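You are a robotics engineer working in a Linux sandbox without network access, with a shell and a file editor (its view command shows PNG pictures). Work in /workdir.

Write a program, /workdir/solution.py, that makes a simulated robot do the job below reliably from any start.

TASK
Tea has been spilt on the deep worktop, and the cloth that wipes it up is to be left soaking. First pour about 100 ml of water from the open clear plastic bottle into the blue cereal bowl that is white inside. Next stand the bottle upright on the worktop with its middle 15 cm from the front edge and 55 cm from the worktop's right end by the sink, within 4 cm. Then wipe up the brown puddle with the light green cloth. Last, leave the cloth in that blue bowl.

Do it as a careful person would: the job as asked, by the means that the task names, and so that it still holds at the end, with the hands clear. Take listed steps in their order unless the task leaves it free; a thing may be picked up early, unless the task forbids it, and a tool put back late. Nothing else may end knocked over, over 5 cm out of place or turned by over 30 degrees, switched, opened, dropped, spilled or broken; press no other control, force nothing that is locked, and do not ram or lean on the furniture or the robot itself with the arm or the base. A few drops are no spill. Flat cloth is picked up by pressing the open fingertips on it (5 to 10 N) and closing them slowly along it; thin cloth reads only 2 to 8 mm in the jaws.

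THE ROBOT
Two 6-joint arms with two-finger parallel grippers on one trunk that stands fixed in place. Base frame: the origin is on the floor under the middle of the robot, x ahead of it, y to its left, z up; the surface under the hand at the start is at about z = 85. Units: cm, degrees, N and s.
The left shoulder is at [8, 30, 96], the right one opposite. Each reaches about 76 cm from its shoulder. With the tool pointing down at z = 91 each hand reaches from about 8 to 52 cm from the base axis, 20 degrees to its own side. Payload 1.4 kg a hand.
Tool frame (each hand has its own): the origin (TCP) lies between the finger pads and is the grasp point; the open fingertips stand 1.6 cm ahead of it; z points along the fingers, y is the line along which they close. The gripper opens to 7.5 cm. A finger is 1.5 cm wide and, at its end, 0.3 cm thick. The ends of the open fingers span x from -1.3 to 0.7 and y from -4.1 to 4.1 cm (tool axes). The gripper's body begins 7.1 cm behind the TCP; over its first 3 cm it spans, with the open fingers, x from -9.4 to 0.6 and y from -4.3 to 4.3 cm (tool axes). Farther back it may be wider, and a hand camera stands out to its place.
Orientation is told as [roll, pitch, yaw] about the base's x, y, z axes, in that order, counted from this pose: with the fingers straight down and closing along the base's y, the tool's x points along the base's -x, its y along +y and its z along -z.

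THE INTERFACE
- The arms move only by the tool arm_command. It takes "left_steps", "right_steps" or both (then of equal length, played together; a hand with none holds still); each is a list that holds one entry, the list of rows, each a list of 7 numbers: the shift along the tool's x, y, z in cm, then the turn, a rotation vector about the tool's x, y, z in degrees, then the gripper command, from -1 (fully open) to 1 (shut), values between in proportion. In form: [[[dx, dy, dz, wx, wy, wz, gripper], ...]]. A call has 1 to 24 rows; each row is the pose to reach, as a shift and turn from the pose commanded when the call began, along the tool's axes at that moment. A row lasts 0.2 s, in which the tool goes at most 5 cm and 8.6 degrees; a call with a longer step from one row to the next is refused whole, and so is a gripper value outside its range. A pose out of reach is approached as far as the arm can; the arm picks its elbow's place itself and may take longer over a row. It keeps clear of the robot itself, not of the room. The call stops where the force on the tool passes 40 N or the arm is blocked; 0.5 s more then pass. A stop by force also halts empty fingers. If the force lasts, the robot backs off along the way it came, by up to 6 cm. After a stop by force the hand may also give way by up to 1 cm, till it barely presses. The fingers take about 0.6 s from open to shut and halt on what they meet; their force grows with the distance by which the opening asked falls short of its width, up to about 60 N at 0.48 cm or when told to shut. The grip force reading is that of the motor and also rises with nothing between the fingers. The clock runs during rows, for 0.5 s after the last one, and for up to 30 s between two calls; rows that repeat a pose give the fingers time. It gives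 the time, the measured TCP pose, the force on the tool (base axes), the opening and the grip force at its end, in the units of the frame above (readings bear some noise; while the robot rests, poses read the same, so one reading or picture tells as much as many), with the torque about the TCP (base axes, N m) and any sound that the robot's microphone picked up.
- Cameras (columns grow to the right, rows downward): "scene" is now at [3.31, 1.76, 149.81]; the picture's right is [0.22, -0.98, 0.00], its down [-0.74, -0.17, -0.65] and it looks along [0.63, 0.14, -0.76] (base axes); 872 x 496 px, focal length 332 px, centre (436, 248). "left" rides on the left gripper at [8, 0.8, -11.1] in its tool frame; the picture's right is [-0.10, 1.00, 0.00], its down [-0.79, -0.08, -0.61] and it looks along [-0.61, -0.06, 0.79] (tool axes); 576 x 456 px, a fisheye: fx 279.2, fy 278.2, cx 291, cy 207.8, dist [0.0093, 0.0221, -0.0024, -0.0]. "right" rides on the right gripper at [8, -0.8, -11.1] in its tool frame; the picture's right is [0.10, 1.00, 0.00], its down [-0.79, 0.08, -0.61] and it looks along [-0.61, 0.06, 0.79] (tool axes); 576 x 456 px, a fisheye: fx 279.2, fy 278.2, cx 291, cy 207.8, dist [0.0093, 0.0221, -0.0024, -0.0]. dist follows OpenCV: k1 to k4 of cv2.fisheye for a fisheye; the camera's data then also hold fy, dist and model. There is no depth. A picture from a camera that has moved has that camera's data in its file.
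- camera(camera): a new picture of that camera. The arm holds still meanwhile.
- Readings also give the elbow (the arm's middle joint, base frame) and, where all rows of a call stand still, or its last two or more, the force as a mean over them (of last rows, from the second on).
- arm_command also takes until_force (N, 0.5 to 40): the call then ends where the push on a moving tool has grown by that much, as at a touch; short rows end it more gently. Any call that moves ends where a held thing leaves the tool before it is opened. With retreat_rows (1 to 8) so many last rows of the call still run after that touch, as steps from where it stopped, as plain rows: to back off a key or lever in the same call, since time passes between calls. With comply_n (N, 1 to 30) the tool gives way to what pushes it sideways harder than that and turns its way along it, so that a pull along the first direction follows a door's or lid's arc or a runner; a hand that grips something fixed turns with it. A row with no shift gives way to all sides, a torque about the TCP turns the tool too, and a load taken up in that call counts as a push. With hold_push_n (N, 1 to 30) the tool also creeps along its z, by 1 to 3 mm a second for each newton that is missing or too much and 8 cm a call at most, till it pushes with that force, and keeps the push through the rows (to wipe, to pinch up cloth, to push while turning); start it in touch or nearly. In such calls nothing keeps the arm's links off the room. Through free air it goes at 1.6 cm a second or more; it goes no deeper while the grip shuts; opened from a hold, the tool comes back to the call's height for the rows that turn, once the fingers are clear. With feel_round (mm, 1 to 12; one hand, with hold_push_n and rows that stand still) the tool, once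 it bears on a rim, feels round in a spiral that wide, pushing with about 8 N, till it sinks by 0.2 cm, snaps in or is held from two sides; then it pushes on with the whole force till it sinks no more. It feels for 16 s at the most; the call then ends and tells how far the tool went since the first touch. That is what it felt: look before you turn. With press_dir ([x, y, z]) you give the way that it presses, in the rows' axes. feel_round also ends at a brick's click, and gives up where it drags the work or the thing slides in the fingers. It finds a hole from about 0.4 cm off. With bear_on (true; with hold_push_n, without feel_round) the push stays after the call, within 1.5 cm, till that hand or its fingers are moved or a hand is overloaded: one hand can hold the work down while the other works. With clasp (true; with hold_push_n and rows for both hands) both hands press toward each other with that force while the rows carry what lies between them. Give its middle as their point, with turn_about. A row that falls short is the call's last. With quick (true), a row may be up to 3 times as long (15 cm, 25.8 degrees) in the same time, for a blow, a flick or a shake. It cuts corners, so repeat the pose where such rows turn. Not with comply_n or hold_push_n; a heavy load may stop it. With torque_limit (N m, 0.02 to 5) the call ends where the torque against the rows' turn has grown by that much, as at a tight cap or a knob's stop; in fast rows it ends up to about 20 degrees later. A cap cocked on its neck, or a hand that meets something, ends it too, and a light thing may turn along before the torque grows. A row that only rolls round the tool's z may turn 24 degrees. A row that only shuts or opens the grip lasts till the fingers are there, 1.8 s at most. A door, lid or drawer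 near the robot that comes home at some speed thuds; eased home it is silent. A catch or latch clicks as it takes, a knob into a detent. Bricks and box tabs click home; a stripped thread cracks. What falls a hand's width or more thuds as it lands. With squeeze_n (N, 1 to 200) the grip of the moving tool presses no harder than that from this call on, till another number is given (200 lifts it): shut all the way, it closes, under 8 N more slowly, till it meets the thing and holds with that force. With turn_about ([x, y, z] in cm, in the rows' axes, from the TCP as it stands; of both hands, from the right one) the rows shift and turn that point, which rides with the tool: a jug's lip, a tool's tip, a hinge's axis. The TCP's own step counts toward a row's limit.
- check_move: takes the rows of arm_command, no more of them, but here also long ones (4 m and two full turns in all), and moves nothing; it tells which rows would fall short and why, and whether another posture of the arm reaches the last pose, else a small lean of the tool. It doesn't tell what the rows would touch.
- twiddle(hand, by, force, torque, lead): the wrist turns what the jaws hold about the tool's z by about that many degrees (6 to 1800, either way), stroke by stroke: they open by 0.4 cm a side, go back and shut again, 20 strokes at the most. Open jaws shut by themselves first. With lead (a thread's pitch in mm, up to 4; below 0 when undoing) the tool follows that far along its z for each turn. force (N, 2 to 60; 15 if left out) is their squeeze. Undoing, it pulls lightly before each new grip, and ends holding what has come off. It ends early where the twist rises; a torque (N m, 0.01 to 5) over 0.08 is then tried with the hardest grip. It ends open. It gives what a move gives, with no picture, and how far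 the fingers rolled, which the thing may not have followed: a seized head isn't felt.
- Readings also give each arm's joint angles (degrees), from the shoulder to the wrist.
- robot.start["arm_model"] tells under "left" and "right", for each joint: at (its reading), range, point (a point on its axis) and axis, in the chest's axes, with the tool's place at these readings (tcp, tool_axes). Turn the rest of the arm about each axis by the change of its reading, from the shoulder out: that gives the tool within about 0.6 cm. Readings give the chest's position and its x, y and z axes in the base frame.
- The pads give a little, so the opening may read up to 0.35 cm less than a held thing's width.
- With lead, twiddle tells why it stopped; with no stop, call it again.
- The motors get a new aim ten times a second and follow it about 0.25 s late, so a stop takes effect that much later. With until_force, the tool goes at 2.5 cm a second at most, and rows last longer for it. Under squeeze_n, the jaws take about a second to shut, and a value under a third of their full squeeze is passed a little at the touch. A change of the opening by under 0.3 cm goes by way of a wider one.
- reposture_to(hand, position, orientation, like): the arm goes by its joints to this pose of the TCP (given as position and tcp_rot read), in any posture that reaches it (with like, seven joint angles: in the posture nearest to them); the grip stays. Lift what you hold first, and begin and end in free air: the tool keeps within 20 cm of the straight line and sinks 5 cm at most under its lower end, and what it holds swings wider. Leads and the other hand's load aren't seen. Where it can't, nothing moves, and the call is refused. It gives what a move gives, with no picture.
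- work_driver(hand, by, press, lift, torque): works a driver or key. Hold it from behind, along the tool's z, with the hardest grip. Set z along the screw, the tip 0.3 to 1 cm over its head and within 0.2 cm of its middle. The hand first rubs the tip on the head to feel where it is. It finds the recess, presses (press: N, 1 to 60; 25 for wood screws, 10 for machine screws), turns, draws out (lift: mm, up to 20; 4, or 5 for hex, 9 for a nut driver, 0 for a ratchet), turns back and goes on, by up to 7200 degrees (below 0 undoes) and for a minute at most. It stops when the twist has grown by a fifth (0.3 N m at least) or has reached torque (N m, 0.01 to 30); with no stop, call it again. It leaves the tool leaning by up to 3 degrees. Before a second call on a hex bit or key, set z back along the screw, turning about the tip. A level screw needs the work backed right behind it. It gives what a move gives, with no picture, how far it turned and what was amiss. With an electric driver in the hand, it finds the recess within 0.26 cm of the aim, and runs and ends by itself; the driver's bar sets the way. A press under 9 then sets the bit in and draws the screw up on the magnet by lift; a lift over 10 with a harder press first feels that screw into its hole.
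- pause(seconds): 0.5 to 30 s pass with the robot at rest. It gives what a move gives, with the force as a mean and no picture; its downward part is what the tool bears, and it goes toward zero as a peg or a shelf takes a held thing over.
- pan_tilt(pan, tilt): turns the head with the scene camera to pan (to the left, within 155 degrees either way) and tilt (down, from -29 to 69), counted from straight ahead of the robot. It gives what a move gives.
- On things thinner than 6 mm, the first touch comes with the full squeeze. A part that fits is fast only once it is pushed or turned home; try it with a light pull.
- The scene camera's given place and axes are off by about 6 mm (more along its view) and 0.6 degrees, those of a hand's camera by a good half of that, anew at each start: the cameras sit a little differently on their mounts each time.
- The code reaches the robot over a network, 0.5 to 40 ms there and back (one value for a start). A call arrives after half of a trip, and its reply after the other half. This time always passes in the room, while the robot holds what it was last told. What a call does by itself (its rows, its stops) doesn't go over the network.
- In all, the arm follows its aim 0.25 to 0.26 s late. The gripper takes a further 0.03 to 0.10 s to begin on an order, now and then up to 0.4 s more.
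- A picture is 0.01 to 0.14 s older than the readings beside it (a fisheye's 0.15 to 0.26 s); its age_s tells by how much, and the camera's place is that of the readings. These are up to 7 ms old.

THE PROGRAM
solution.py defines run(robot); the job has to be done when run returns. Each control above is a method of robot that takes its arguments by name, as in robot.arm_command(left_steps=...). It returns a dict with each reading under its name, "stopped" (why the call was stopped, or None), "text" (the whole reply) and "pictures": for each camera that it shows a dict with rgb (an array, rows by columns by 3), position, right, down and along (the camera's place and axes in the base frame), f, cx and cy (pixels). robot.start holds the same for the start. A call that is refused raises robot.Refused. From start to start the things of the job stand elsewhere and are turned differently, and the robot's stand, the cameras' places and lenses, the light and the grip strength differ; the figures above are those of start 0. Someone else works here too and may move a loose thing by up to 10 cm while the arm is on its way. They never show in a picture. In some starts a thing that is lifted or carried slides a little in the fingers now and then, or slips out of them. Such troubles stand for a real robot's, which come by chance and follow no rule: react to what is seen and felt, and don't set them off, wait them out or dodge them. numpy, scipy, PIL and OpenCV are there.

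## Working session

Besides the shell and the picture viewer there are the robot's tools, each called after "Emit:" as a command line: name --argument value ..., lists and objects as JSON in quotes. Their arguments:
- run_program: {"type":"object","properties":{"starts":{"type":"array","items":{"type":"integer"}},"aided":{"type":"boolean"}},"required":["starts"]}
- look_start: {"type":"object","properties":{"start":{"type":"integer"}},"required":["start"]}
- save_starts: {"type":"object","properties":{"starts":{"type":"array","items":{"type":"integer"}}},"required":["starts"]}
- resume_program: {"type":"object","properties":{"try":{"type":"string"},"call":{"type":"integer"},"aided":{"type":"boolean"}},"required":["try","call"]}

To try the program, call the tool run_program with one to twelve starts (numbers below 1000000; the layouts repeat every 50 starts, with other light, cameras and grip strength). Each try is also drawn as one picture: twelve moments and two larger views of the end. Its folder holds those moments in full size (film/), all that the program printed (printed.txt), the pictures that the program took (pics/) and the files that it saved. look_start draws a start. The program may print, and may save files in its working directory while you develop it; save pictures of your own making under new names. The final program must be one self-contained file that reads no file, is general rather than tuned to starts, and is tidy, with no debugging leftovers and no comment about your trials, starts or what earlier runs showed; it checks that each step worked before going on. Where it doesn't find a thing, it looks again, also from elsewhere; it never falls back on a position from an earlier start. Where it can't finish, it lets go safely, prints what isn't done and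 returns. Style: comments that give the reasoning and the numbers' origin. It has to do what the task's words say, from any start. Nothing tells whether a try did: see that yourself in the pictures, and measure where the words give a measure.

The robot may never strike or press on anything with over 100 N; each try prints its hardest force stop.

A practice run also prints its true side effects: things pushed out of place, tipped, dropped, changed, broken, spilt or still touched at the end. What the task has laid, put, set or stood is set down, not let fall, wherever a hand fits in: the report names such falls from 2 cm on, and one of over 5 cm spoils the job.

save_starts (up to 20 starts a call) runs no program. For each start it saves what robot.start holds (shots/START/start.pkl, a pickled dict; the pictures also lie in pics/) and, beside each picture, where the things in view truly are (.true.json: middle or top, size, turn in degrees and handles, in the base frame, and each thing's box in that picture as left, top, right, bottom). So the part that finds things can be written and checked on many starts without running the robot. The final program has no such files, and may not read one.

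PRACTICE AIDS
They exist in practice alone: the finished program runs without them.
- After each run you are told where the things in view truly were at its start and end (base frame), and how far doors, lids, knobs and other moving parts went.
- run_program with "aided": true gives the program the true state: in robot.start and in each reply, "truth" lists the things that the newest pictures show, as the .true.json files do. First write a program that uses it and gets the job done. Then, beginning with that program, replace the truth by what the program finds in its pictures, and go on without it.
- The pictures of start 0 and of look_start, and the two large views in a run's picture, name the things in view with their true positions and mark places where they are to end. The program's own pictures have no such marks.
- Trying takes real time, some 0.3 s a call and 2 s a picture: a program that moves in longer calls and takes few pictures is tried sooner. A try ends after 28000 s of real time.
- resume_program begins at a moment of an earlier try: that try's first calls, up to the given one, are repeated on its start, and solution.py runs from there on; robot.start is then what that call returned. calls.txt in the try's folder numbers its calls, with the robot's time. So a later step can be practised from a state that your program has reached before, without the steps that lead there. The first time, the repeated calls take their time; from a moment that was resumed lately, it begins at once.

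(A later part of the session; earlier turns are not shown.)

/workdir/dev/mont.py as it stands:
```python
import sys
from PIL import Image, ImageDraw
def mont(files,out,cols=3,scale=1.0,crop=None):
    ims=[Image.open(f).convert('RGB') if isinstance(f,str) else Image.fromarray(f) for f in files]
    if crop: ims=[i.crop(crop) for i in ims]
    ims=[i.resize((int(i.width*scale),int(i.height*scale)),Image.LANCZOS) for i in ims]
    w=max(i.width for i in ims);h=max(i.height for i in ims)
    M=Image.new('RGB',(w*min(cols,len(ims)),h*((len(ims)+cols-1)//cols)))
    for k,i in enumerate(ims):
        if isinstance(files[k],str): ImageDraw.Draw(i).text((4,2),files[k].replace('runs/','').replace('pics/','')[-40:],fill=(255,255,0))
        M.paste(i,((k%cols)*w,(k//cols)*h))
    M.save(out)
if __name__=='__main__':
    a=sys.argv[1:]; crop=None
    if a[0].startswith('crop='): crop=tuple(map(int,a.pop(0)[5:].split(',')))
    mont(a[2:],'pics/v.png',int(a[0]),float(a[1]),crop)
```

Emit:
run_program --starts '[0]' --aided true

```text
start 0: the program ran to its end; ended at 71 s after 88 calls; force stops 0; side effects: none; picture: runs/005_start0/film.png
truly, at the start (base frame, cm): water bottle middle [54.9, -15.7, 95.6], turned -13.0 degrees; cereal bowl middle [50.6, -1.6, 88.4], turned -103.0 degrees; deep worktop top [70.0, -1.0, 85.0], turned -90.0 degrees; light green cloth middle [62.8, 14.9, 86.2], its own corners [[66.5, 22.6, 85.4], [70.4, 16.4, 85.3], [66.4, 19.2, 86.7], [68.8, 21.0, 85.3]], 31% lying open; lid middle [38.0, -10.0, 85.6], turned -90.0 degrees; mug middle [62.5, -42.5, 89.7], turned 110.0 degrees; bin handle middle [68.6, 38.0, 94.6], turned to -0.0 degrees (shut 0.0, open 147.0); top left drawer middle [53.1, 49.0, 68.3], slid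 to 0.0 (shut 0.0, open 42.0); bin pedal middle [70.3, 38.0, 87.1], turned to -0.0 degrees (shut 0.0, open 7.0); teaspoon middle [63.5, -53.5, 85.7], turned -5.0 degrees; top right drawer middle [53.1, -3.0, 68.3], slid to 0.0 (shut 0.0, open 42.0); milk jug middle [73.5, -47.5, 90.0], turned 10.0 degrees; kitchen scale tare button middle [75.9, -39.0, 86.9], slid to -0.0 (shut 0.0, open 0.2); bin liner middle [75.9, 37.8, 102.0]; pedal bin middle [78.5, 38.0, 98.6], turned -90.0 degrees; soap dispenser middle [79.0, -12.5, 91.8], turned 0.0 degrees
truly, at the end (base frame, cm): water bottle middle [41.8, -25.2, 95.6], turned -19.0 degrees; cereal bowl middle [50.3, -1.7, 88.4], turned -98.0 degrees; deep worktop top [70.0, -1.0, 85.0], turned -90.0 degrees; light green cloth middle [62.8, 14.9, 86.2], its own corners [[66.5, 22.6, 85.4], [70.4, 16.4, 85.3], [66.4, 19.2, 86.7], [68.8, 21.0, 85.3]], 31% lying open; lid middle [38.0, -10.0, 85.6], turned -90.0 degrees; mug middle [62.5, -42.5, 89.7], turned 110.0 degrees; top right drawer middle [53.1, -3.0, 68.3], slid to 0.0 (shut 0.0, open 42.0); bin handle middle [68.6, 38.0, 94.6], turned to -0.0 degrees (shut 0.0, open 147.0); teaspoon middle [63.5, -53.5, 85.7], turned -5.0 degrees; milk jug middle [73.5, -47.5, 90.0], turned 10.0 degrees; soap dispenser pump middle [78.0, -12.5, 100.8], slid to -0.0 (shut 0.0, open 1.3); bin pedal middle [70.3, 38.0, 87.1], turned to -0.0 degrees (shut 0.0, open 7.0); soap dispenser middle [79.0, -12.5, 91.8], turned 0.0 degrees; bin liner middle [75.9, 37.8, 102.0]
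truly, parts that move: bin handle turns from 0 (shut) to 147 (open) degrees: -0 at the start, -0 to -0 on the way, -0 at the end; top left drawer slides from 0 (shut) to 420 (open) mm: 0 at the start, 0 to 0 on the way, 0 at the end; bin pedal turns from 0 (shut) to 7 (open) degrees: -0 at the start, -0 to -0 on the way, -0 at the end; top right drawer slides from 0 (shut) to 420 (open) mm: 0 at the start, 0 to 0 on the way, 0 at the end; kitchen scale tare button slides from 0 (shut) to 2 (open) mm: -0 at the start, -0 to -0 on the way, -0 at the end; soap dispenser pump slides from 0 (shut) to 13 (open) mm: -0 at the start, -0 to -0 on the way, -0 at the end
 'tilt': 9, 'foot_top_z': [84.2, 93.5]}
t=53.0 right p [ 58.07 -13.74  95.57] err [-0.22 -0.07 -1.46] [ 0.51  3.48 -0.12] F [-1.   0.4 -0.6] [0.22, 0.24, 0.09] w 5.98 25.9 None []
{'name': 'water bottle', 'centre': [57.5, -13.8, 95.0], 'size': [6.4, 6.4, 21.3], 'yaw': 25.0, 'tilt': 77, 'foot_top_z': [88.6, 101.3]} {'name': 'cereal bowl', 'centre': [50.1, -2.4, 88.9], 'size': [15.0, 14.8, 6.8], 'yaw': -88.0, 'tilt': 10, 'foot_top_z': [84.1, 93.8]}
80
{'name': 'water bottle', 'centre': [57.5, -13.8, 95.0], 'size': [6.4, 6.4, 21.3], 'yaw': 25.0, 'tilt': 78, 'foot_top_z': [88.6, 101.3]} {'name': 'cereal bowl', 'centre': [50.1, -2.4, 89.0], 'size': [15.0, 14.8, 6.8], 'yaw': -88.0, 'tilt': 10, 'foot_top_z': [84.0, 93.9]}
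t=60.0 right p [ 56.62 -13.25  96.03] err [-1.02 -0.6  -3.17] [-2.28  4.59 -0.68] F [-7.  -0.7 -4.9] [0.02, -0.2, -0.07] w 5.98 26.0 None []
{'name': 'water bottle', 'centre': [56.1, -13.5, 95.9], 'size': [6.4, 6.4, 21.3], 'yaw': 5.0, 'tilt': 9, 'foot_top_z': [84.7, 107.1]} {'name': 'cereal bowl', 'centre': [50.3, -1.7, 88.4], 'size': [15.0, 14.8, 6.8], 'yaw': -98.0, 'tilt': 0, 'foot_top_z': [85.0, 91.8]}
t=63.0 right p [ 43.89 -25.02  97.05] err [-1.11 -0.02 -2.95] [-0.92  5.83  0.63] F [ 6.3  2.2 -3.8] [0.01, -0.17, 0.03] w 5.98 26.1 None []
{'name': 'water bottle', 'centre': [43.2, -25.0, 97.0], 'size': [6.4, 6.4, 21.3], 'yaw': -19.0, 'tilt': 6, 'foot_top_z': [86.0, 108.0]} {'name': 'cereal bowl', 'centre': [50.3, -1.7, 88.4], 'size': [15.0, 14.8, 6.8], 'yaw': -98.0, 'tilt': 0, 'foot_top_z': [85.0, 91.8]}
t=65.3 right p [ 44.96 -24.9   95.9 ] err [-0.04  0.1   0.4 ] [ 0.11 -0.09  0.38] F [-2.4  0.2  3.7] [0.0, 0.24, 0.09] w 5.98 25.4 None []
{'name': 'water bottle', 'centre': [44.4, -24.9, 95.9], 'size': [6.4, 6.4, 21.3], 'yaw': -18.0, 'tilt': 14, 'foot_top_z': [84.5, 107.3]} {'name': 'cereal bowl', 'centre': [50.3, -1.7, 88.4], 'size': [15.0, 14.8, 6.8], 'yaw': -98.0, 'tilt': 0, 'foot_top_z': [85.0, 91.8]}
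t=68.5 right p [ 44.96 -24.86  95.93] err [-0.04  0.14  0.43] [ 0.15 -0.08  0.58] F [0.  0.9 0. ] [-0.02, -0.05, -0.04] w 7.49 0.1 None []
t=70.8 right p [ 37.35 -25.93  95.85] err [0.35 0.07 0.35] [ 0.16 -0.79  0.19] F [ 4.3  0.5 -1.5] [0.03, -0.13, 0.0] w 7.49 0.2 None []
{'name': 'water bottle', 'centre': [41.8, -25.2, 95.6], 'size': [6.4, 6.4, 21.3], 'yaw': -19.0, 'tilt': 0, 'foot_top_z': [85.0, 106.3]} {'name': 'cereal bowl', 'centre': [50.3, -1.7, 88.4], 'size': [15.0, 14.8, 6.8], 'yaw': -98.0, 'tilt': 0, 'foot_top_z': [85.0, 91.8]}
```

```bash
cd /workdir; sed -e "s/'size': [^]]*\], //g; s/'name': //g; s/'foot_top_z.*\]} {/ /" runs/005_start0/printed.txt | cut -c1-170; ls runs/005_start0/pics/*.png | xargs -n1 basename | tr '\n' ' '
```

```text
t=2.6 right p [ 38.04 -31.87  99.46] err [ 0.04  0.13 -0.54] [-0.   0.9 -0. ] F [-0.8  0.8 -3.3] [-0.01, -0.06, -0.05] w 7.49 0.0 None []
t=5.3 right p [ 43.36 -19.08  98.57] err [-0.02 -0.01  0.07] [0.15 0.35 0.16] F [ 1.8 -0.9 -0.7] [0.06, 0.01, 0.02] w 7.49 0.1 None []
t=6.2 right p [ 46.76 -17.95  95.27] err [-0.46 -0.   -0.23] [0.03 0.53 0.17] F [-5.4 -1.4  0.6] [0.01, 0.12, 0.02] w 7.49 0.0 None []
t=8.5 right p [ 55.33 -15.44  95.73] err [-0.15  0.09  0.23] [ 0.27 -0.34  0.17] F [-6.5 -2.5 -0.9] [0.05, -0.09, -0.01] w 7.49 0.0 None []
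{'water bottle', 'centre': [54.9, -15.7, 95.6], 'yaw': -13.0, 'tilt': 0,  'cereal bowl', 'centre': [50.6, -1.6, 88.4], 'yaw': -103.0, 'tilt': 0, 'foot_top_z': [85.0, 91.8
t=11.3 right p [ 55.39 -15.47  95.69] err [-0.09  0.06  0.19] [ 0.21 -0.25  0.18] F [-2.1 -1.   0.2] [0.13, 0.04, 0.02] w 6.02 26.6 None []
{'water bottle', 'centre': [54.9, -15.7, 95.7], 'yaw': -13.0, 'tilt': 0,  'cereal bowl', 'centre': [50.6, -1.6, 88.4], 'yaw': -103.0, 'tilt': 0, 'foot_top_z': [85.0, 91.8
t=13.0 right p [ 53.94 -15.93  96.84] err [-1.54 -0.4  -4.66] [-1.99  7.44  0.17] F [-0.5 -0.2 -8.6] [0.05, -0.16, 0.03] w 6.02 27.0 None []
{'water bottle', 'centre': [53.3, -16.2, 96.7], 'yaw': -13.0, 'tilt': 5,  'cereal bowl', 'centre': [50.6, -1.6, 88.4], 'yaw': -103.0, 'tilt': 0, 'foot_top_z': [85.0, 91.8
t=14.3 left p [39.74 28.24 99.8 ] err [-0.26  0.24 -0.2 ] [ 0.   0.2 -0.2] F [-4.1  1.5 -3.6] [0.02, -0.06, -0.05] w 7.49 0.1 None []
t=16.2 left p [ 41.2    9.61 102.3 ] err [-0.4   1.21 -0.1 ] [-0.26  0.14  1.65] F [-9.   4.7 -4.6] [-0.02, -0.01, 0.03] w 7.49 0.0 None []
t=18.0 right p [ 56.   -13.01  95.91] err [-1.64 -0.36 -3.29] [-1.87  6.21 -0.5 ] F [-6.8 -1.4 -3. ] [0.05, -0.03, -0.06] w 6.02 26.3 None []
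t=22.5 right p [ 56.89 -12.9   93.89] err [-0.84 -0.11 -2.66] [-0.66  5.72  0.29] F [ 0.2 -0.1  1.1] [0.1, 0.24, 0.08] w 5.98 25.3 None []
{'water bottle', 'centre': [56.2, -12.8, 93.5], 'yaw': 17.0, 'tilt': 58,  'cereal bowl', 'centre': [50.6, -1.6, 88.4], 'yaw': -102.0, 'tilt': 0, 'foot_top_z': [85.0, 91.8
t=23.6 right p [ 57.16 -12.95  94.27] err [-0.74  0.11 -2.25] [0.03 5.1  0.58] F [-0.7 -0.5 -0.1] [0.12, 0.35, 0.07] w 5.98 25.6 None []
{'water bottle', 'centre': [56.5, -13.0, 93.8], 'yaw': 19.0, 'tilt': 61,  'cereal bowl', 'centre': [50.5, -1.6, 88.4], 'yaw': -101.0, 'tilt': 0, 'foot_top_z': [85.0, 91.8
64
{'water bottle', 'centre': [56.5, -13.0, 93.8], 'yaw': 19.0, 'tilt': 61,  'cereal bowl', 'centre': [50.5, -1.6, 88.4], 'yaw': -101.0, 'tilt': 0, 'foot_top_z': [85.0, 91.8
t=27.3 right p [ 57.35 -13.05  94.53] err [-0.62  0.13 -1.98] [0.21 4.66 0.67] F [ 0.1 -0.7  0. ] [0.18, 0.34, 0.01] w 5.98 26.4 None []
{'water bottle', 'centre': [56.7, -13.0, 94.1], 'yaw': 20.0, 'tilt': 63,  'cereal bowl', 'centre': [50.5, -1.6, 88.4], 'yaw': -99.0, 'tilt': 0, 'foot_top_z': [85.0, 91.8]
66
{'water bottle', 'centre': [56.7, -13.0, 94.1], 'yaw': 20.0, 'tilt': 63,  'cereal bowl', 'centre': [50.5, -1.6, 88.4], 'yaw': -99.0, 'tilt': 0, 'foot_top_z': [85.0, 91.8]
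t=31.0 right p [ 57.62 -13.18  94.78] err [-0.42  0.1  -1.72] [0.35 4.08 0.47] F [-2.3 -0.9  2.9] [0.19, 0.39, 0.07] w 5.98 25.7 None []
{'water bottle', 'centre': [56.9, -13.1, 94.3], 'yaw': 20.0, 'tilt': 65,  'cereal bowl', 'centre': [50.4, -1.7, 88.4], 'yaw': -97.0, 'tilt': 0, 'foot_top_z': [85.0, 91.8]
68
{'water bottle', 'centre': [56.9, -13.1, 94.3], 'yaw': 20.0, 'tilt': 65,  'cereal bowl', 'centre': [50.4, -1.7, 88.4], 'yaw': -97.0, 'tilt': 0, 'foot_top_z': [85.0, 91.8]
t=34.6 right p [ 57.73 -13.19  95.04] err [-0.37  0.19 -1.46] [0.77 3.61 0.69] F [-0.7  0.2  1.8] [0.23, 0.4, 0.08] w 5.98 25.8 None []
{'water bottle', 'centre': [57.0, -13.1, 94.6], 'yaw': 21.0, 'tilt': 67,  'cereal bowl', 'centre': [50.3, -1.7, 88.4], 'yaw': -95.0, 'tilt': 1, 'foot_top_z': [84.9, 91.9]
70
{'water bottle', 'centre': [57.0, -13.1, 94.6], 'yaw': 21.0, 'tilt': 67,  'cereal bowl', 'centre': [50.3, -1.7, 88.4], 'yaw': -95.0, 'tilt': 1, 'foot_top_z': [84.9, 91.9]
t=38.3 right p [ 57.79 -13.29  95.16] err [-0.36  0.17 -1.44] [0.71 3.7  0.66] F [ 0.  -0.8  1.7] [0.21, 0.37, 0.11] w 5.98 26.2 None []
{'water bottle', 'centre': [57.1, -13.2, 94.7], 'yaw': 22.0, 'tilt': 69,  'cereal bowl', 'centre': [50.3, -1.9, 88.5], 'yaw': -93.0, 'tilt': 2, 'foot_top_z': [84.8, 92.3]
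72
{'water bottle', 'centre': [57.1, -13.3, 94.7], 'yaw': 22.0, 'tilt': 69,  'cereal bowl', 'centre': [50.3, -1.9, 88.5], 'yaw': -93.0, 'tilt': 3, 'foot_top_z': [84.8, 92.3]
t=42.0 right p [ 57.88 -13.42  95.35] err [-0.32  0.11 -1.35] [0.75 3.29 0.32] F [-1.7 -0.5  0.5] [0.29, 0.19, 0.09] w 5.98 25.7 None []
{'water bottle', 'centre': [57.2, -13.4, 94.8], 'yaw': 22.0, 'tilt': 71,  'cereal bowl', 'centre': [50.2, -2.0, 88.6], 'yaw': -92.0, 'tilt': 4, 'foot_top_z': [84.6, 92.7]
74
{'water bottle', 'centre': [57.2, -13.4, 94.8], 'yaw': 22.0, 'tilt': 71,  'cereal bowl', 'centre': [50.2, -2.0, 88.6], 'yaw': -91.0, 'tilt': 4, 'foot_top_z': [84.6, 92.7]
t=45.6 right p [ 57.94 -13.61  95.36] err [-0.3  -0.02 -1.45] [ 0.46  3.59 -0.09] F [-0.3 -0.6  1. ] [0.19, 0.3, 0.05] w 5.98 26.0 None []
{'water bottle', 'centre': [57.3, -13.6, 94.8], 'yaw': 23.0, 'tilt': 73,  'cereal bowl', 'centre': [50.1, -2.2, 88.8], 'yaw': -90.0, 'tilt': 7, 'foot_top_z': [84.4, 93.1]
76
{'water bottle', 'centre': [57.3, -13.6, 94.8], 'yaw': 23.0, 'tilt': 73,  'cereal bowl', 'centre': [50.1, -2.2, 88.8], 'yaw': -90.0, 'tilt': 7, 'foot_top_z': [84.4, 93.2]
t=49.3 right p [ 58.04 -13.66  95.48] err [-0.23 -0.02 -1.44] [0.25 3.39 0.  ] F [ 0.2 -0.8  1.5] [0.16, 0.33, 0.14] w 5.98 26.0 None []
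{'water bottle', 'centre': [57.4, -13.7, 94.9], 'yaw': 24.0, 'tilt': 76,  'cereal bowl', 'centre': [50.1, -2.3, 88.9], 'yaw': -89.0, 'tilt': 8, 'foot_top_z': [84.2, 93.5]
78
{'water bottle', 'centre': [57.4, -13.7, 94.9], 'yaw': 24.0, 'tilt': 76,  'cereal bowl', 'centre': [50.1, -2.3, 88.9], 'yaw': -89.0, 'tilt': 9, 'foot_top_z': [84.2, 93.5]
t=53.0 right p [ 58.07 -13.74  95.57] err [-0.22 -0.07 -1.46] [ 0.51  3.48 -0.12] F [-1.   0.4 -0.6] [0.22, 0.24, 0.09] w 5.98 25.9 None []
{'water bottle', 'centre': [57.5, -13.8, 95.0], 'yaw': 25.0, 'tilt': 77,  'cereal bowl', 'centre': [50.1, -2.4, 88.9], 'yaw': -88.0, 'tilt': 10, 'foot_top_z': [84.1, 93.8
80
{'water bottle', 'centre': [57.5, -13.8, 95.0], 'yaw': 25.0, 'tilt': 78,  'cereal bowl', 'centre': [50.1, -2.4, 89.0], 'yaw': -88.0, 'tilt': 10, 'foot_top_z': [84.0, 93.9
t=60.0 right p [ 56.62 -13.25  96.03] err [-1.02 -0.6  -3.17] [-2.28  4.59 -0.68] F [-7.  -0.7 -4.9] [0.02, -0.2, -0.07] w 5.98 26.0 None []
{'water bottle', 'centre': [56.1, -13.5, 95.9], 'yaw': 5.0, 'tilt': 9,  'cereal bowl', 'centre': [50.3, -1.7, 88.4], 'yaw': -98.0, 'tilt': 0, 'foot_top_z': [85.0, 91.8]}
t=63.0 right p [ 43.89 -25.02  97.05] err [-1.11 -0.02 -2.95] [-0.92  5.83  0.63] F [ 6.3  2.2 -3.8] [0.01, -0.17, 0.03] w 5.98 26.1 None []
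{'water bottle', 'centre': [43.2, -25.0, 97.0], 'yaw': -19.0, 'tilt': 6,  'cereal bowl', 'centre': [50.3, -1.7, 88.4], 'yaw': -98.0, 'tilt': 0, 'foot_top_z': [85.0, 91.8]
t=65.3 right p [ 44.96 -24.9   95.9 ] err [-0.04  0.1   0.4 ] [ 0.11 -0.09  0.38] F [-2.4  0.2  3.7] [0.0, 0.24, 0.09] w 5.98 25.4 None []
{'water bottle', 'centre': [44.4, -24.9, 95.9], 'yaw': -18.0, 'tilt': 14,  'cereal bowl', 'centre': [50.3, -1.7, 88.4], 'yaw': -98.0, 'tilt': 0, 'foot_top_z': [85.0, 91.8
t=68.5 right p [ 44.96 -24.86  95.93] err [-0.04  0.14  0.43] [ 0.15 -0.08  0.58] F [0.  0.9 0. ] [-0.02, -0.05, -0.04] w 7.49 0.1 None []
t=70.8 right p [ 37.35 -25.93  95.85] err [0.35 0.07 0.35] [ 0.16 -0.79  0.19] F [ 4.3  0.5 -1.5] [0.03, -0.13, 0.0] w 7.49 0.2 None []
{'water bottle', 'centre': [41.8, -25.2, 95.6], 'yaw': -19.0, 'tilt': 0,  'cereal bowl', 'centre': [50.3, -1.7, 88.4], 'yaw': -98.0, 'tilt': 0, 'foot_top_z': [85.0, 91.8]
000_left.png 000_right.png 000_scene.png 007_scene.png 008_right.png 010_scene.png 011_right.png 013_scene.png 014_right.png 020_scene.png 021_right.png 022_left.png 024_scene.png 026_scene.png 027_right.png 028_left.png 030_scene.png 032_scene.png 033_right.png 034_left.png 036_scene.png 038_scene.png 039_right.png 040_left.png 042_scene.png 044_scene.png 045_right.png 046_left.png 048_scene.png 050_scene.png 051_right.png 052_left.png 054_scene.png 056_scene.png 057_right.png 058_left.png 060_scene.png 062_scene.png 063_right.png 064_left.png 066_scene.png 068_scene.png 069_right.png 070_left.png 072_scene.png 074_scene.png 075_right.png 076_left.png 078_scene.png 079_right.png 080_left.png 082_scene.png 083_right.png 085_scene.png 086_right.png 090_scene.png 091_right.png 
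```

View /workdir/runs/005_start0/film.png

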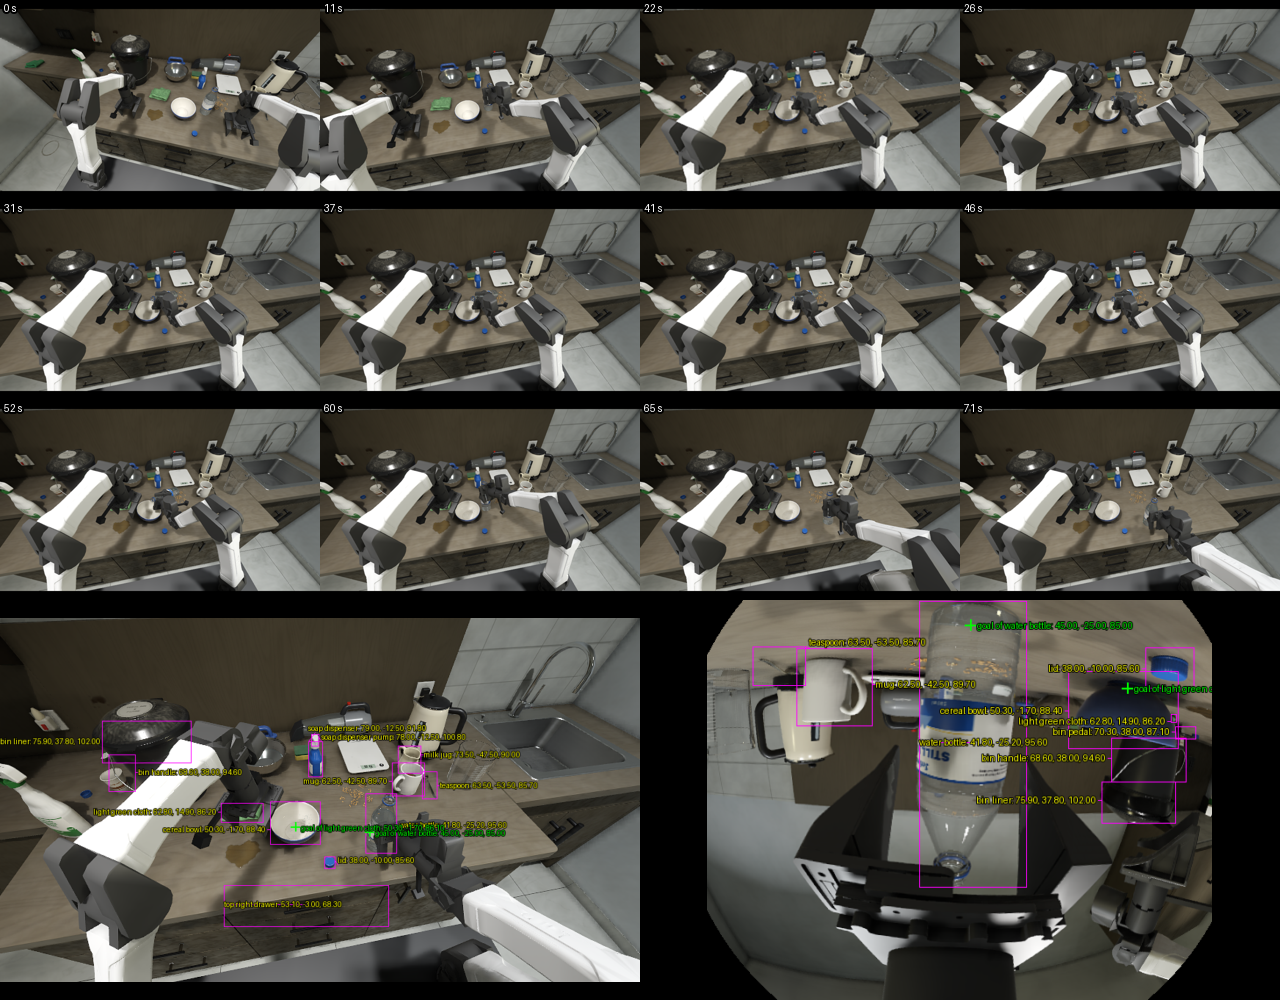

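```bash
cd /workdir; python3 - <<'E'
import sys;sys.path.insert(0,'dev')
from mont import *
import numpy as np
d='runs/005_start0/pics/'
sc=lambda n:np.array(Image.open(d+n+'_scene.png').crop((330,200,522,352)).resize((576,456),Image.LANCZOS))
h=lambda n:np.array(Image.open(d+n+'.png').rotate(180))
mont([h('011_right'),h('014_right'),h('075_right'),sc('020'),sc('074'),sc('078'),h('076_left'),h('079_right'),h('086_right')],'pics/v.png')
E
```

```text
(no output)
```

View /workdir/pics/v.png

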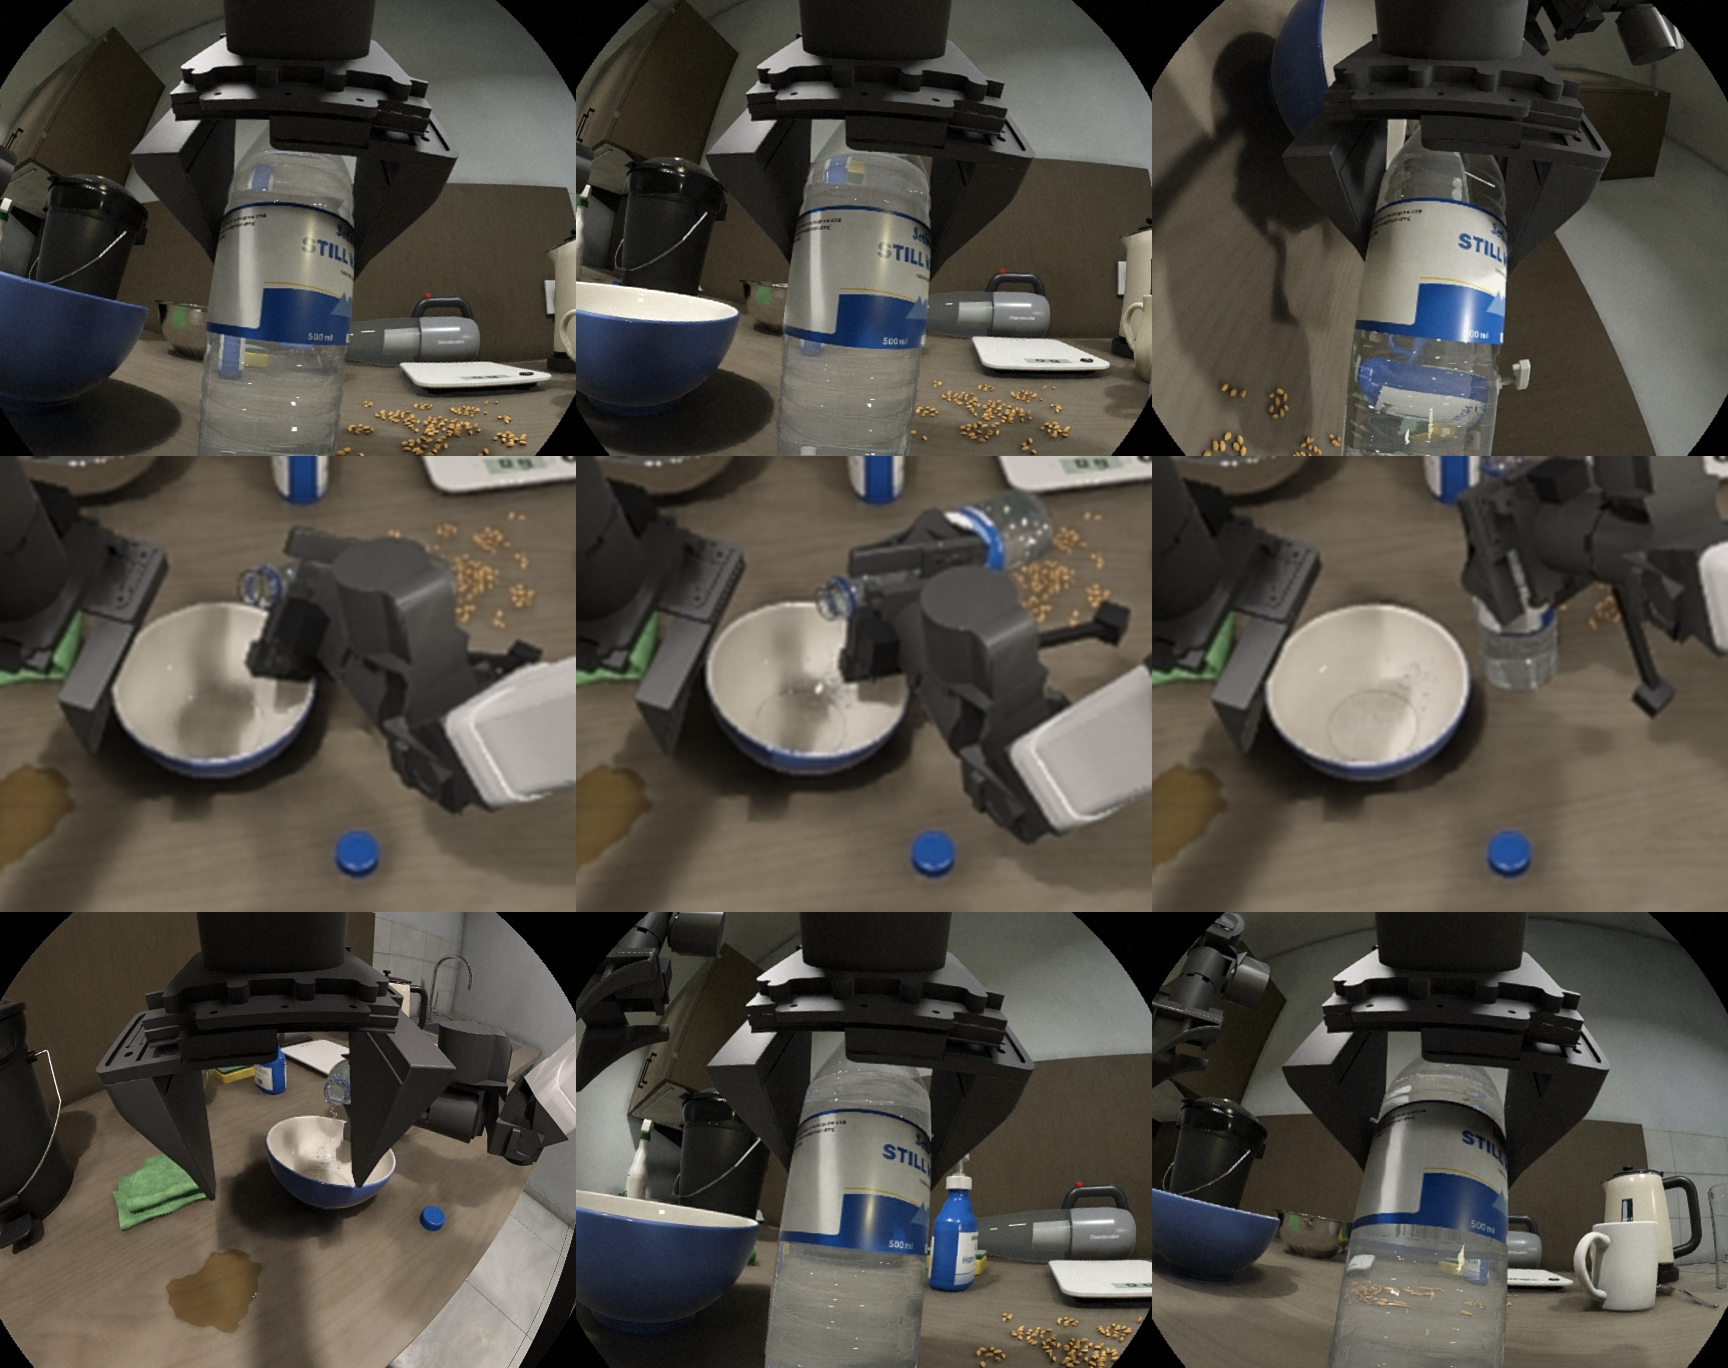

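```bash
cd /workdir; cat > dev/base1.py <<'E'
import numpy as np, cv2, pickle, time
from scipy.spatial.transform import Rotation as Rot
np.set_printoptions(precision=2,suppress=True,linewidth=200)
DOWN=np.diag([-1.,1.,-1.]); UP=np.array([0,0,1.])
def rotm(axis,deg): 
    a=np.asarray(axis,float); return cv2.Rodrigues(a/np.linalg.norm(a)*np.radians(deg))[0]
def tool(yaw,lean,roll=0):
    return rotm([0,0,1],yaw)@rotm([0,1,0],-lean)@DOWN@rotm([0,0,1],roll)
def rotvec(R): return Rot.from_matrix(R).as_rotvec(degrees=True)
def heading(yaw): return np.array([np.cos(np.radians(yaw)),np.sin(np.radians(yaw)),0])
LOG=[]
def log(*a):
    LOG.append(a); pickle.dump(LOG,open('log.pkl','wb'))
KP=np.array([80,80,80,10,10,10.])
IDX=[0,1,3,4,5,6]
class Arm:
    def __init__(s,robot,side):
        s.robot=robot;s.side=side;start=robot.start
        m=start['arm_model'][side] if 'arm_model' in start else MODEL[side]
        s.at=np.array(m['at'])[IDX]; s.rng=np.array(m['range'])[IDX]
        c=np.array([0,0,96.])
        s.pt=np.array(m['point'])[IDX]+c; s.ax=np.array(m['axis'])[IDX]; s.ax/=np.linalg.norm(s.ax,axis=1)[:,None]
        s.tcp=np.array(m['tcp'])+c; s.R0=Rot.from_matrix(np.array(m['tool_axes']).T).as_matrix()
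        s.read(start);s.cp=s.p.copy();s.cR=s.R.copy();s.g=-1 if s.w>7.3 else 1
        s.gp,s.gR,s.gF=s.p.copy(),s.R.copy(),np.zeros(3)
    def fk(s,q):
        R=np.eye(3);t=np.zeros(3);P=[];A=[]
        for i in range(6):
            P.append(R@s.pt[i]+t);A.append(R@s.ax[i])
            Ri=rotm(s.ax[i],q[i]-s.at[i]); t=t+R@(s.pt[i]-Ri@s.pt[i]); R=R@Ri
        p=R@s.tcp+t;A=np.array(A)
        return p,R@s.R0,np.vstack([np.cross(A,p-np.array(P)).T,20*A.T])
    def ik(s,p,R,q=None):
        q=s.q.copy() if q is None else q.copy()
        for _ in range(40):
            pp,RR,J=s.fk(q)
            e=np.r_[p-pp,20*np.radians(rotvec(R@RR.T))]
            if np.linalg.norm(e)<0.02: break
            dq=np.degrees(J.T@np.linalg.solve(J@J.T+0.5*np.eye(6),e))
            dq*=min(1,20/abs(dq).max())
            q=np.clip(q+dq,s.rng[:,0],s.rng[:,1])
        return q,np.linalg.norm(e)
    def yaw(s,p): return np.degrees(np.arctan2(p[1]-s.pt[0,1],p[0]-s.pt[0,0]))
    def minlean(s,p,lo=0):
        for lean in range(lo,90,2):
            q,e=s.ik(np.array(p,float),tool(s.yaw(p),lean))
            if e<0.05 and q[2]>24 and q[3]<84: return lean
    def read(s,r):
        s.r=r;s.p=np.array(r[s.side+'_position']);s.R=Rot.from_euler('xyz',r[s.side+'_tcp_rot'],degrees=True).as_matrix()@DOWN
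        s.F=np.array(r[s.side+'_contact_force']);s.w=r[s.side+'_gripper_width'];s.q=np.array(r[s.side+'_joint angles'])[IDX]
    def send(s,goals,**kw):
        poses=[];q=s.q
        for p,R,g,F in goals:
            q,e=s.ik(p,R,q); p0,R0,J=s.fk(q)
            p1,R1,_=s.fk(q+np.degrees(J[:3].T@F/100/KP))
            if e>0.1: print('unreachable',p,e)
            poses.append((p1,R1,g))
        for i in range(0,len(poses),24):
            ch=poses[i:i+24]
            rows=[[*map(float,s.cR.T@(p-s.cp)),*map(float,rotvec(s.cR.T@R)),float(g)] for p,R,g in ch]
            t0=time.time()
            r=s.robot.arm_command(**{s.side+'_steps':[rows]},**kw)
            s.read(r); s.cp,s.cR,s.g=ch[-1]; s.gp,s.gR,_,s.gF=goals[i:i+24][-1]
            log('move',s.side,s.cp,s.cR,s.gp,s.gR,s.gF,r,time.time()-t0)
            print(f"t={r['time_s']:.1f}",s.side[0],'p',s.p,'err',s.p-s.gp,rotvec(s.R@s.gR.T),'F',s.F,'w',s.w,r[s.side+'_grip_force'],r['stopped'] or '',f'{time.time()-t0:.0f}s')
            if r['stopped']:
                s.cp,s.cR=s.p.copy(),s.R.copy();s.gp,s.gR,s.gF=s.p.copy(),s.R.copy(),np.zeros(3); break
        return r
    def line(s,a,b,v=3,w=7,n=1):
        rv=rotvec(a[1].T@b[1]); df=np.linalg.norm(b[3]-a[3])
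        n=int(max(n,np.ceil(np.linalg.norm(b[0]-a[0])/v+df/2),np.ceil(np.linalg.norm(rv)/w+df/2)))
        return [(a[0]+(b[0]-a[0])*k/n,a[1]@Rot.from_rotvec(rv*k/n,degrees=True).as_matrix(),a[2]+(b[2]-a[2])*k/n,a[3]+(b[3]-a[3])*k/n) for k in range(1,n+1)]
    def move(s,p=None,R=None,g=None,F=None,v=3,w=7,n=1,**kw):
        p=s.gp if p is None else np.array(p,float);R=s.gR if R is None else R;g=s.g if g is None else g;F=s.gF if F is None else np.array(F,float)
        return s.send(s.line((s.gp,s.gR,s.g,s.gF),(p,R,g,F),v,w,n),**kw)
def truth(r,name):
    for x in r.get('truth') or []:
        if x['name']==name: return x
def pics(robot,cams,names=()):
    for c in cams:
        r=robot.camera(camera=c); log('pic',c,r['text'],r.get('truth'))
    for n in names:
        t=truth(r,n) or {}
        print('   ',n,{k:t[k] for k in ('centre','tilt','top_z','lies_open') if k in t})
    return r
E
cat dev/base1.py - > solution.py <<'E'
def run(robot):
    A=Arm(robot,'right');L=Arm(robot,'left'); C=['light green cloth']
    for pan,tilt in ((-45,45),(25,45),(-5,25),(-5,48)):
        robot.pan_tilt(pan=pan,tilt=tilt); r=pics(robot,['scene'])
    c=np.array(truth(r,C[0])['centre']); bowl=np.array(truth(r,'cereal bowl')['centre'])
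    pud=c+[-15.5,-0.5,0]
    g=np.r_[c[:2],86.3]
    while L.minlean(g)>42: g=g-heading(L.yaw(g))*0.5
    lean=L.minlean(g); print(c,g,lean)
    R=tool(L.yaw(g),lean)
    L.move(L.gp+[0,0,8]); L.move(g+[-1,0,7],R)
    pics(robot,['left'])
    L.move(g,v=1.5); L.move(F=[0,0,-7])
    pics(robot,['scene','left'],C)
    L.move(g=1,n=12)
    pics(robot,['scene','left'],C)
    L.move(g+[-1,0,4],F=[0,0,0],v=1)
    pics(robot,['scene','left'],C)
    s=np.r_[pud[:2]+[6,0],86.5]; R=tool(L.yaw(s),L.minlean(s))
    L.move(s+[0,0,3],R); L.move(s,F=[0,0,-5])
    pics(robot,['scene'],C)
    L.move(s+[-12,0,0],v=1.2)
    pics(robot,['scene','left'],C)
    L.move(s+[-12,8,4],F=[0,0,0]); 
    pics(robot,['scene'],C)
    L.move(s+[0,8,28],tool(L.yaw(s),60)); 
    pics(robot,['scene','left'],C)
E
```

```text
(no output)
```

Emit:
run_program --starts '[0,3]' --aided true

```text
start 0: the program ran to its end; ended at 29 s after 32 calls; force stops 0; side effects: bench cloth is still touched; picture: runs/006_start0/film.png
truly, at the start (base frame, cm): water bottle middle [54.9, -15.7, 95.6], turned -13.0 degrees; cereal bowl middle [50.6, -1.6, 88.4], turned -103.0 degrees; deep worktop top [70.0, -1.0, 85.0], turned -90.0 degrees; light green cloth middle [62.8, 14.9, 86.2], its own corners [[66.5, 22.6, 85.4], [70.4, 16.4, 85.3], [66.4, 19.2, 86.7], [68.8, 21.0, 85.3]], 31% lying open; lid middle [38.0, -10.0, 85.6], turned -90.0 degrees; mug middle [62.5, -42.5, 89.7], turned 110.0 degrees; bin handle middle [68.6, 38.0, 94.6], turned to -0.0 degrees (shut 0.0, open 147.0); top left drawer middle [53.1, 49.0, 68.3], slid to 0.0 (shut 0.0, open 42.0); bin pedal middle [70.3, 38.0, 87.1], turned to -0.0 degrees (shut 0.0, open 7.0); teaspoon middle [63.5, -53.5, 85.7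], turned -5.0 degrees; top right drawer middle [53.1, -3.0, 68.3], slid to 0.0 (shut 0.0, open 42.0); milk jug middle [73.5, -47.5, 90.0], turned 10.0 degrees; kitchen scale tare button middle [75.9, -39.0, 86.9], slid to -0.0 (shut 0.0, open 0.2); bin liner middle [75.9, 37.8, 102.0]; pedal bin middle [78.5, 38.0, 98.6], turned -90.0 degrees; soap dispenser middle [79.0, -12.5, 91.8], turned 0.0 degrees
truly, at the end (base frame, cm): water bottle middle [54.9, -15.7, 95.6], turned -13.0 degrees; cereal bowl middle [50.6, -1.6, 88.4], turned -103.0 degrees; deep worktop top [70.0, -1.0, 85.0], turned -90.0 degrees; light green cloth middle [53.9, 22.0, 111.4], its own corners [[59.4, 21.8, 106.8], [59.4, 23.4, 116.1], [56.4, 23.8, 111.5], [59.5, 22.7, 108.8]], 14% lying open; lid middle [38.0, -10.0, 85.6], turned -90.0 degrees; mug middle [62.5, -42.5, 89.7], turned 110.0 degrees; pedal bin lid middle [76.8, 38.0, 114.7], turned to -0.0 degrees (shut 0.0, open 76.0); bin handle middle [68.6, 38.0, 94.6], turned to -0.0 degrees (shut 0.0, open 147.0); bin liner middle [75.9, 37.8, 102.0]; pedal bin middle [78.5, 38.0, 98.6], turned -90.0 degrees; bin pedal middle [70.3, 38.0, 87.1], turned to -0.0 degrees (shut 0.0, open 7.0); teaspoon middle [63.5, -53.5, 85.7], turned -5.0 degrees; top right drawer middle [53.1, -3.0, 68.3], slid to 0.0 (shut 0.0, open 42.0); milk jug middle [73.5, -47.5, 90.0], turned 10.0 degrees; water bowl middle [84.5, 7.5, 89.2], turned -90.0 degrees; soap dispenser middle [79.0, -12.5, 91.8], turned 0.0 degrees
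truly, parts that move: bin handle turns from 0 (shut) to 147 (open) degrees: -0 at the start, -0 to -0 on the way, -0 at the end; top left drawer slides from 0 (shut) to 420 (open) mm: 0 at the start, 0 to 0 on the way, 0 at the end; bin pedal turns from 0 (shut) to 7 (open) degrees: -0 at the start, -0 to -0 on the way, -0 at the end; top right drawer slides from 0 (shut) to 420 (open) mm: 0 at the start, 0 to 0 on the way, 0 at the end; kitchen scale tare button slides from 0 (shut) to 2 (open) mm: -0 at the start, -0 to -0 on the way, -0 at the end; soap dispenser pump slides from 0 (shut) to 13 (open) mm: -0 at the start, -0 to -0 on the way, -0 at the end; pedal bin lid turns from 0 (shut) to 76 (open) degrees: -0 at the start, -0 to -0 on the way, -0 at the end
[62.8 14.9 86.2] [62.8 14.9 86.3] 28
t=7.5 l p [39.69 29.98 95.97] err [ 0.01  0.03 -0.59] [0.01 1.   0.  ] F [-4.2  0.  -3.5] w 7.49 0.1  2s
unreachable [61.8 14.9 93.3] 1.0109543701497545
t=9.8 l p [61.06 15.24 94.29] err [-0.74  0.34  0.99] [-0.57 -1.5   0.39] F [-2.6  0.   1.2] w 7.49 0.0  4s
unreachable [62.  14.9 91.9] 0.5648283437100468
unreachable [62.2 14.9 90.5] 0.19443208495510308
t=11.5 l p [63.04 14.73 87.88] err [ 0.24 -0.17  1.58] [-0.33 -1.57 -0.06] F [0.6 0.  2.5] w 7.49 0.0  6s
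t=12.8 l p [62.99 14.83 87.37] err [ 0.19 -0.07  1.07] [-0.15 -0.89  0.04] F [ 3.8 -1.9  9.5] w 7.49 0.0  10s
    light green cloth {'centre': [63.2, 14.8, 86.0], 'top_z': 88.1, 'lies_open': 0.3}
t=17.6 l p [63.43 14.78 87.36] err [ 0.63 -0.12  1.06] [-0.21 -1.81  0.03] F [-4.   0.8  7.1] w 1.57 46.1  41s
    light green cloth {'centre': [63.7, 14.9, 86.5], 'top_z': 89.8, 'lies_open': 0.2}
t=19.7 l p [61.73 15.06 89.22] err [-0.07  0.16 -1.08] [ 0.46  1.02 -0.12] F [-0.3  0.7 -1.1] w 1.57 44.8  24s
    light green cloth {'centre': [61.9, 15.3, 87.6], 'top_z': 91.1, 'lies_open': 0.18}
unreachable [56.13 14.57 89.77] 0.16937766183506123
unreachable [53.3 14.4 89.5] 0.29050931623337045
t=20.9 l p [54.15 14.42 89.78] err [0.85 0.02 0.28] [-0.71 -3.13  0.4 ] F [-4.1  2.5  0.8] w 1.54 44.0  13s
t=22.4 l p [53.59 14.46 87.69] err [0.29 0.06 1.19] [-0.18 -1.52  0.6 ] F [-8.9  3.2  6.2] w 1.54 44.0  13s
    light green cloth {'centre': [53.3, 14.8, 86.6], 'top_z': 90.0, 'lies_open': 0.2}
t=25.0 l p [44.96 13.84 87.64] err [ 3.66 -0.56  1.14] [-1.78 -7.73  0.8 ] F [ 7.2 -0.9  7.6] w 1.54 43.7  18s
    light green cloth {'centre': [45.3, 14.1, 86.6], 'top_z': 89.6, 'lies_open': 0.2}
t=26.7 l p [41.55 22.27 90.07] err [ 0.25 -0.13 -0.43] [0.34 0.1  0.49] F [ 0.4 -1.7 -0.3] w 1.54 44.5  13s
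    light green cloth {'centre': [41.2, 22.3, 88.3], 'top_z': 92.2, 'lies_open': 0.17}
t=29.1 l p [ 53.15  22.51 112.83] err [-0.15  0.11 -1.67] [0.96 2.63 0.72] F [-3.2 -0.3 -5.3] w 1.54 43.4  21s
    light green cloth {'centre': [53.9, 22.0, 111.4], 'top_z': 117.5, 'lies_open': 0.14}

start 3: the program ran to its end; ended at 32 s after 32 calls; force stops 0; side effects: none; picture: runs/006_start3/film.png
truly, at the start (base frame, cm): water bottle middle [65.2, -34.5, 95.6], turned -49.0 degrees; cereal bowl middle [67.8, -9.4, 88.4], turned -7.0 degrees; deep worktop top [80.0, -6.0, 85.0], turned -90.0 degrees; light green cloth middle [72.8, 9.9, 86.2], its own corners [[76.5, 17.6, 85.4], [80.4, 11.4, 85.3], [76.4, 14.2, 86.7], [78.8, 16.0, 85.3]], 31% lying open; lid middle [48.0, -15.0, 85.6], turned -90.0 degrees; top left drawer middle [63.1, 44.0, 68.3], slid to 0.0 (shut 0.0, open 42.0); mug middle [72.5, -47.5, 89.7], turned 110.0 degrees; top right drawer middle [63.1, -8.0, 68.3], slid to 0.0 (shut 0.0, open 42.0); bin handle middle [78.6, 33.0, 94.6], turned to -0.0 degrees (shut 0.0, open 147.0); bin pedal middle [80.3, 33.0, 87.1], turned to -0.0 degrees (shut 0.0, open 7.0)
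truly, at the end (base frame, cm): water bottle middle [65.2, -34.5, 95.6], turned -49.0 degrees; cereal bowl middle [67.8, -9.4, 88.4], turned -7.0 degrees; deep worktop top [80.0, -6.0, 85.0], turned -90.0 degrees; light green cloth middle [72.8, 9.9, 86.2], its own corners [[76.5, 17.6, 85.4], [80.4, 11.4, 85.3], [76.4, 14.2, 86.7], [78.8, 16.0, 85.3]], 31% lying open; lid middle [48.0, -15.0, 85.6], turned -90.0 degrees; bin handle middle [78.6, 33.0, 94.6], turned to -0.0 degrees (shut 0.0, open 147.0); pedal bin lid middle [86.8, 33.0, 114.7], turned to -0.0 degrees (shut 0.0, open 76.0); bin liner middle [85.9, 32.8, 102.0]; pedal bin middle [88.5, 33.0, 98.6], turned -90.0 degrees; bin pedal middle [80.3, 33.0, 87.1], turned to -0.0 degrees (shut 0.0, open 7.0); mug middle [72.5, -47.5, 89.7], turned 110.0 degrees; top right drawer middle [63.1, -8.0, 68.3], slid to 0.0 (shut 0.0, open 42.0); water bowl middle [94.5, 2.5, 89.2], turned -90.0 degrees; soap dispenser pump middle [88.0, -17.5, 100.8], slid to -0.0 (shut 0.0, open 1.3)
truly, parts that move: top left drawer slides from 0 (shut) to 420 (open) mm: 0 at the start, 0 to 0 on the way, 0 at the end; top right drawer slides from 0 (shut) to 420 (open) mm: 0 at the start, 0 to 0 on the way, 0 at the end; bin handle turns from 0 (shut) to 147 (open) degrees: -0 at the start, -0 to -0 on the way, -0 at the end; bin pedal turns from 0 (shut) to 7 (open) degrees: -0 at the start, -0 to -0 on the way, -0 at the end; pedal bin lid turns from 0 (shut) to 76 (open) degrees: -0 at the start, -0 to -0 on the way, -0 at the end; soap dispenser pump slides from 0 (shut) to 13 (open) mm: -0 at the start, -0 to -0 on the way, -0 at the end; middle right drawer slides from 0 (shut) to 420 (open) mm: 0 at the start, 0 to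 0 on the way, 0 at the end
[72.8  9.9 86.2] [68.01 11.34 86.3 ] 42
t=9.2 l p [39.72 30.34 96.13] err [-0.18  0.04 -0.46] [-0.   0.9  0.1] F [-3.2  1.3 -2.5] w 7.49 0.2  5s
unreachable [67.01 11.34 93.3 ] 0.5477832595054711
t=12.3 l p [66.89 11.35 94.36] err [-0.12  0.01  1.06] [-1.04 -1.99  0.34] F [-6.5  2.5  0.1] w 7.49 0.1  5s
unreachable [67.21 11.34 91.9 ] 0.2089359832856235
t=13.8 l p [66.27 11.82 87.94] err [-1.74  0.48  1.64] [ 0.84  3.61 -0.05] F [ 5.1 -2.   8.9] w 7.49 0.1  3s
t=15.1 l p [66.66 11.56 87.54] err [-1.35  0.22  1.24] [ 0.54  2.55 -0.45] F [ 3.5 -1.3 14. ] w 7.49 0.0  7s
    light green cloth {'centre': [72.8, 9.9, 86.2], 'top_z': 88.2, 'lies_open': 0.31}
t=20.5 l p [66.99 11.49 87.52] err [-1.02  0.15  1.22] [ 0.27  1.69 -0.25] F [ 3.2 -0.7 12.5] w 0.0 38.9  22s
    light green cloth {'centre': [72.8, 9.9, 86.2], 'top_z': 88.2, 'lies_open': 0.31}
t=22.7 l p [66.74 11.6  88.92] err [-0.27  0.26 -1.38] [ 0.33  1.36 -0.02] F [-2.3  0.3 -2.9] w 0.0 38.8  9s
    light green cloth {'centre': [72.8, 9.9, 86.2], 'top_z': 88.2, 'lies_open': 0.31}
t=23.8 l p [63.62  9.62 90.53] err [0.32 0.22 1.03] [-0.61 -1.48  0.42] F [-19.9   6.8  -0.8] w 0.0 38.6  2s
t=25.2 l p [60.8  10.44 85.85] err [-2.5   1.04 -0.65] [2.1  6.15 0.22] F [ 8.  -2.1 10.1] w 0.0 38.0  3s
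    light green cloth {'centre': [72.8, 9.9, 86.2], 'top_z': 88.2, 'lies_open': 0.31}
t=27.7 l p [53.42  9.31 87.2 ] err [ 2.12 -0.09  0.7 ] [-0.74 -3.98  0.64] F [ 9.6 -2.1  5.5] w 0.0 38.5  4s
    light green cloth {'centre': [72.8, 9.9, 86.2], 'top_z': 88.2, 'lies_open': 0.31}
t=29.5 l p [51.43 17.22 90.26] err [ 0.13 -0.18 -0.24] [-0.04  0.12  0.22] F [ 1.8 -0.8 -1.4] w 0.0 37.8  3s
    light green cloth {'centre': [72.8, 9.9, 86.2], 'top_z': 88.2, 'lies_open': 0.31}
t=31.8 l p [ 63.31  17.32 115.51] err [ 0.01 -0.08  1.01] [-0.09 -1.67  0.05] F [-7.4  1.6 -3.7] w 0.0 38.6  3s
    light green cloth {'centre': [72.8, 9.9, 86.2], 'top_z': 88.2, 'lies_open': 0.31}
```

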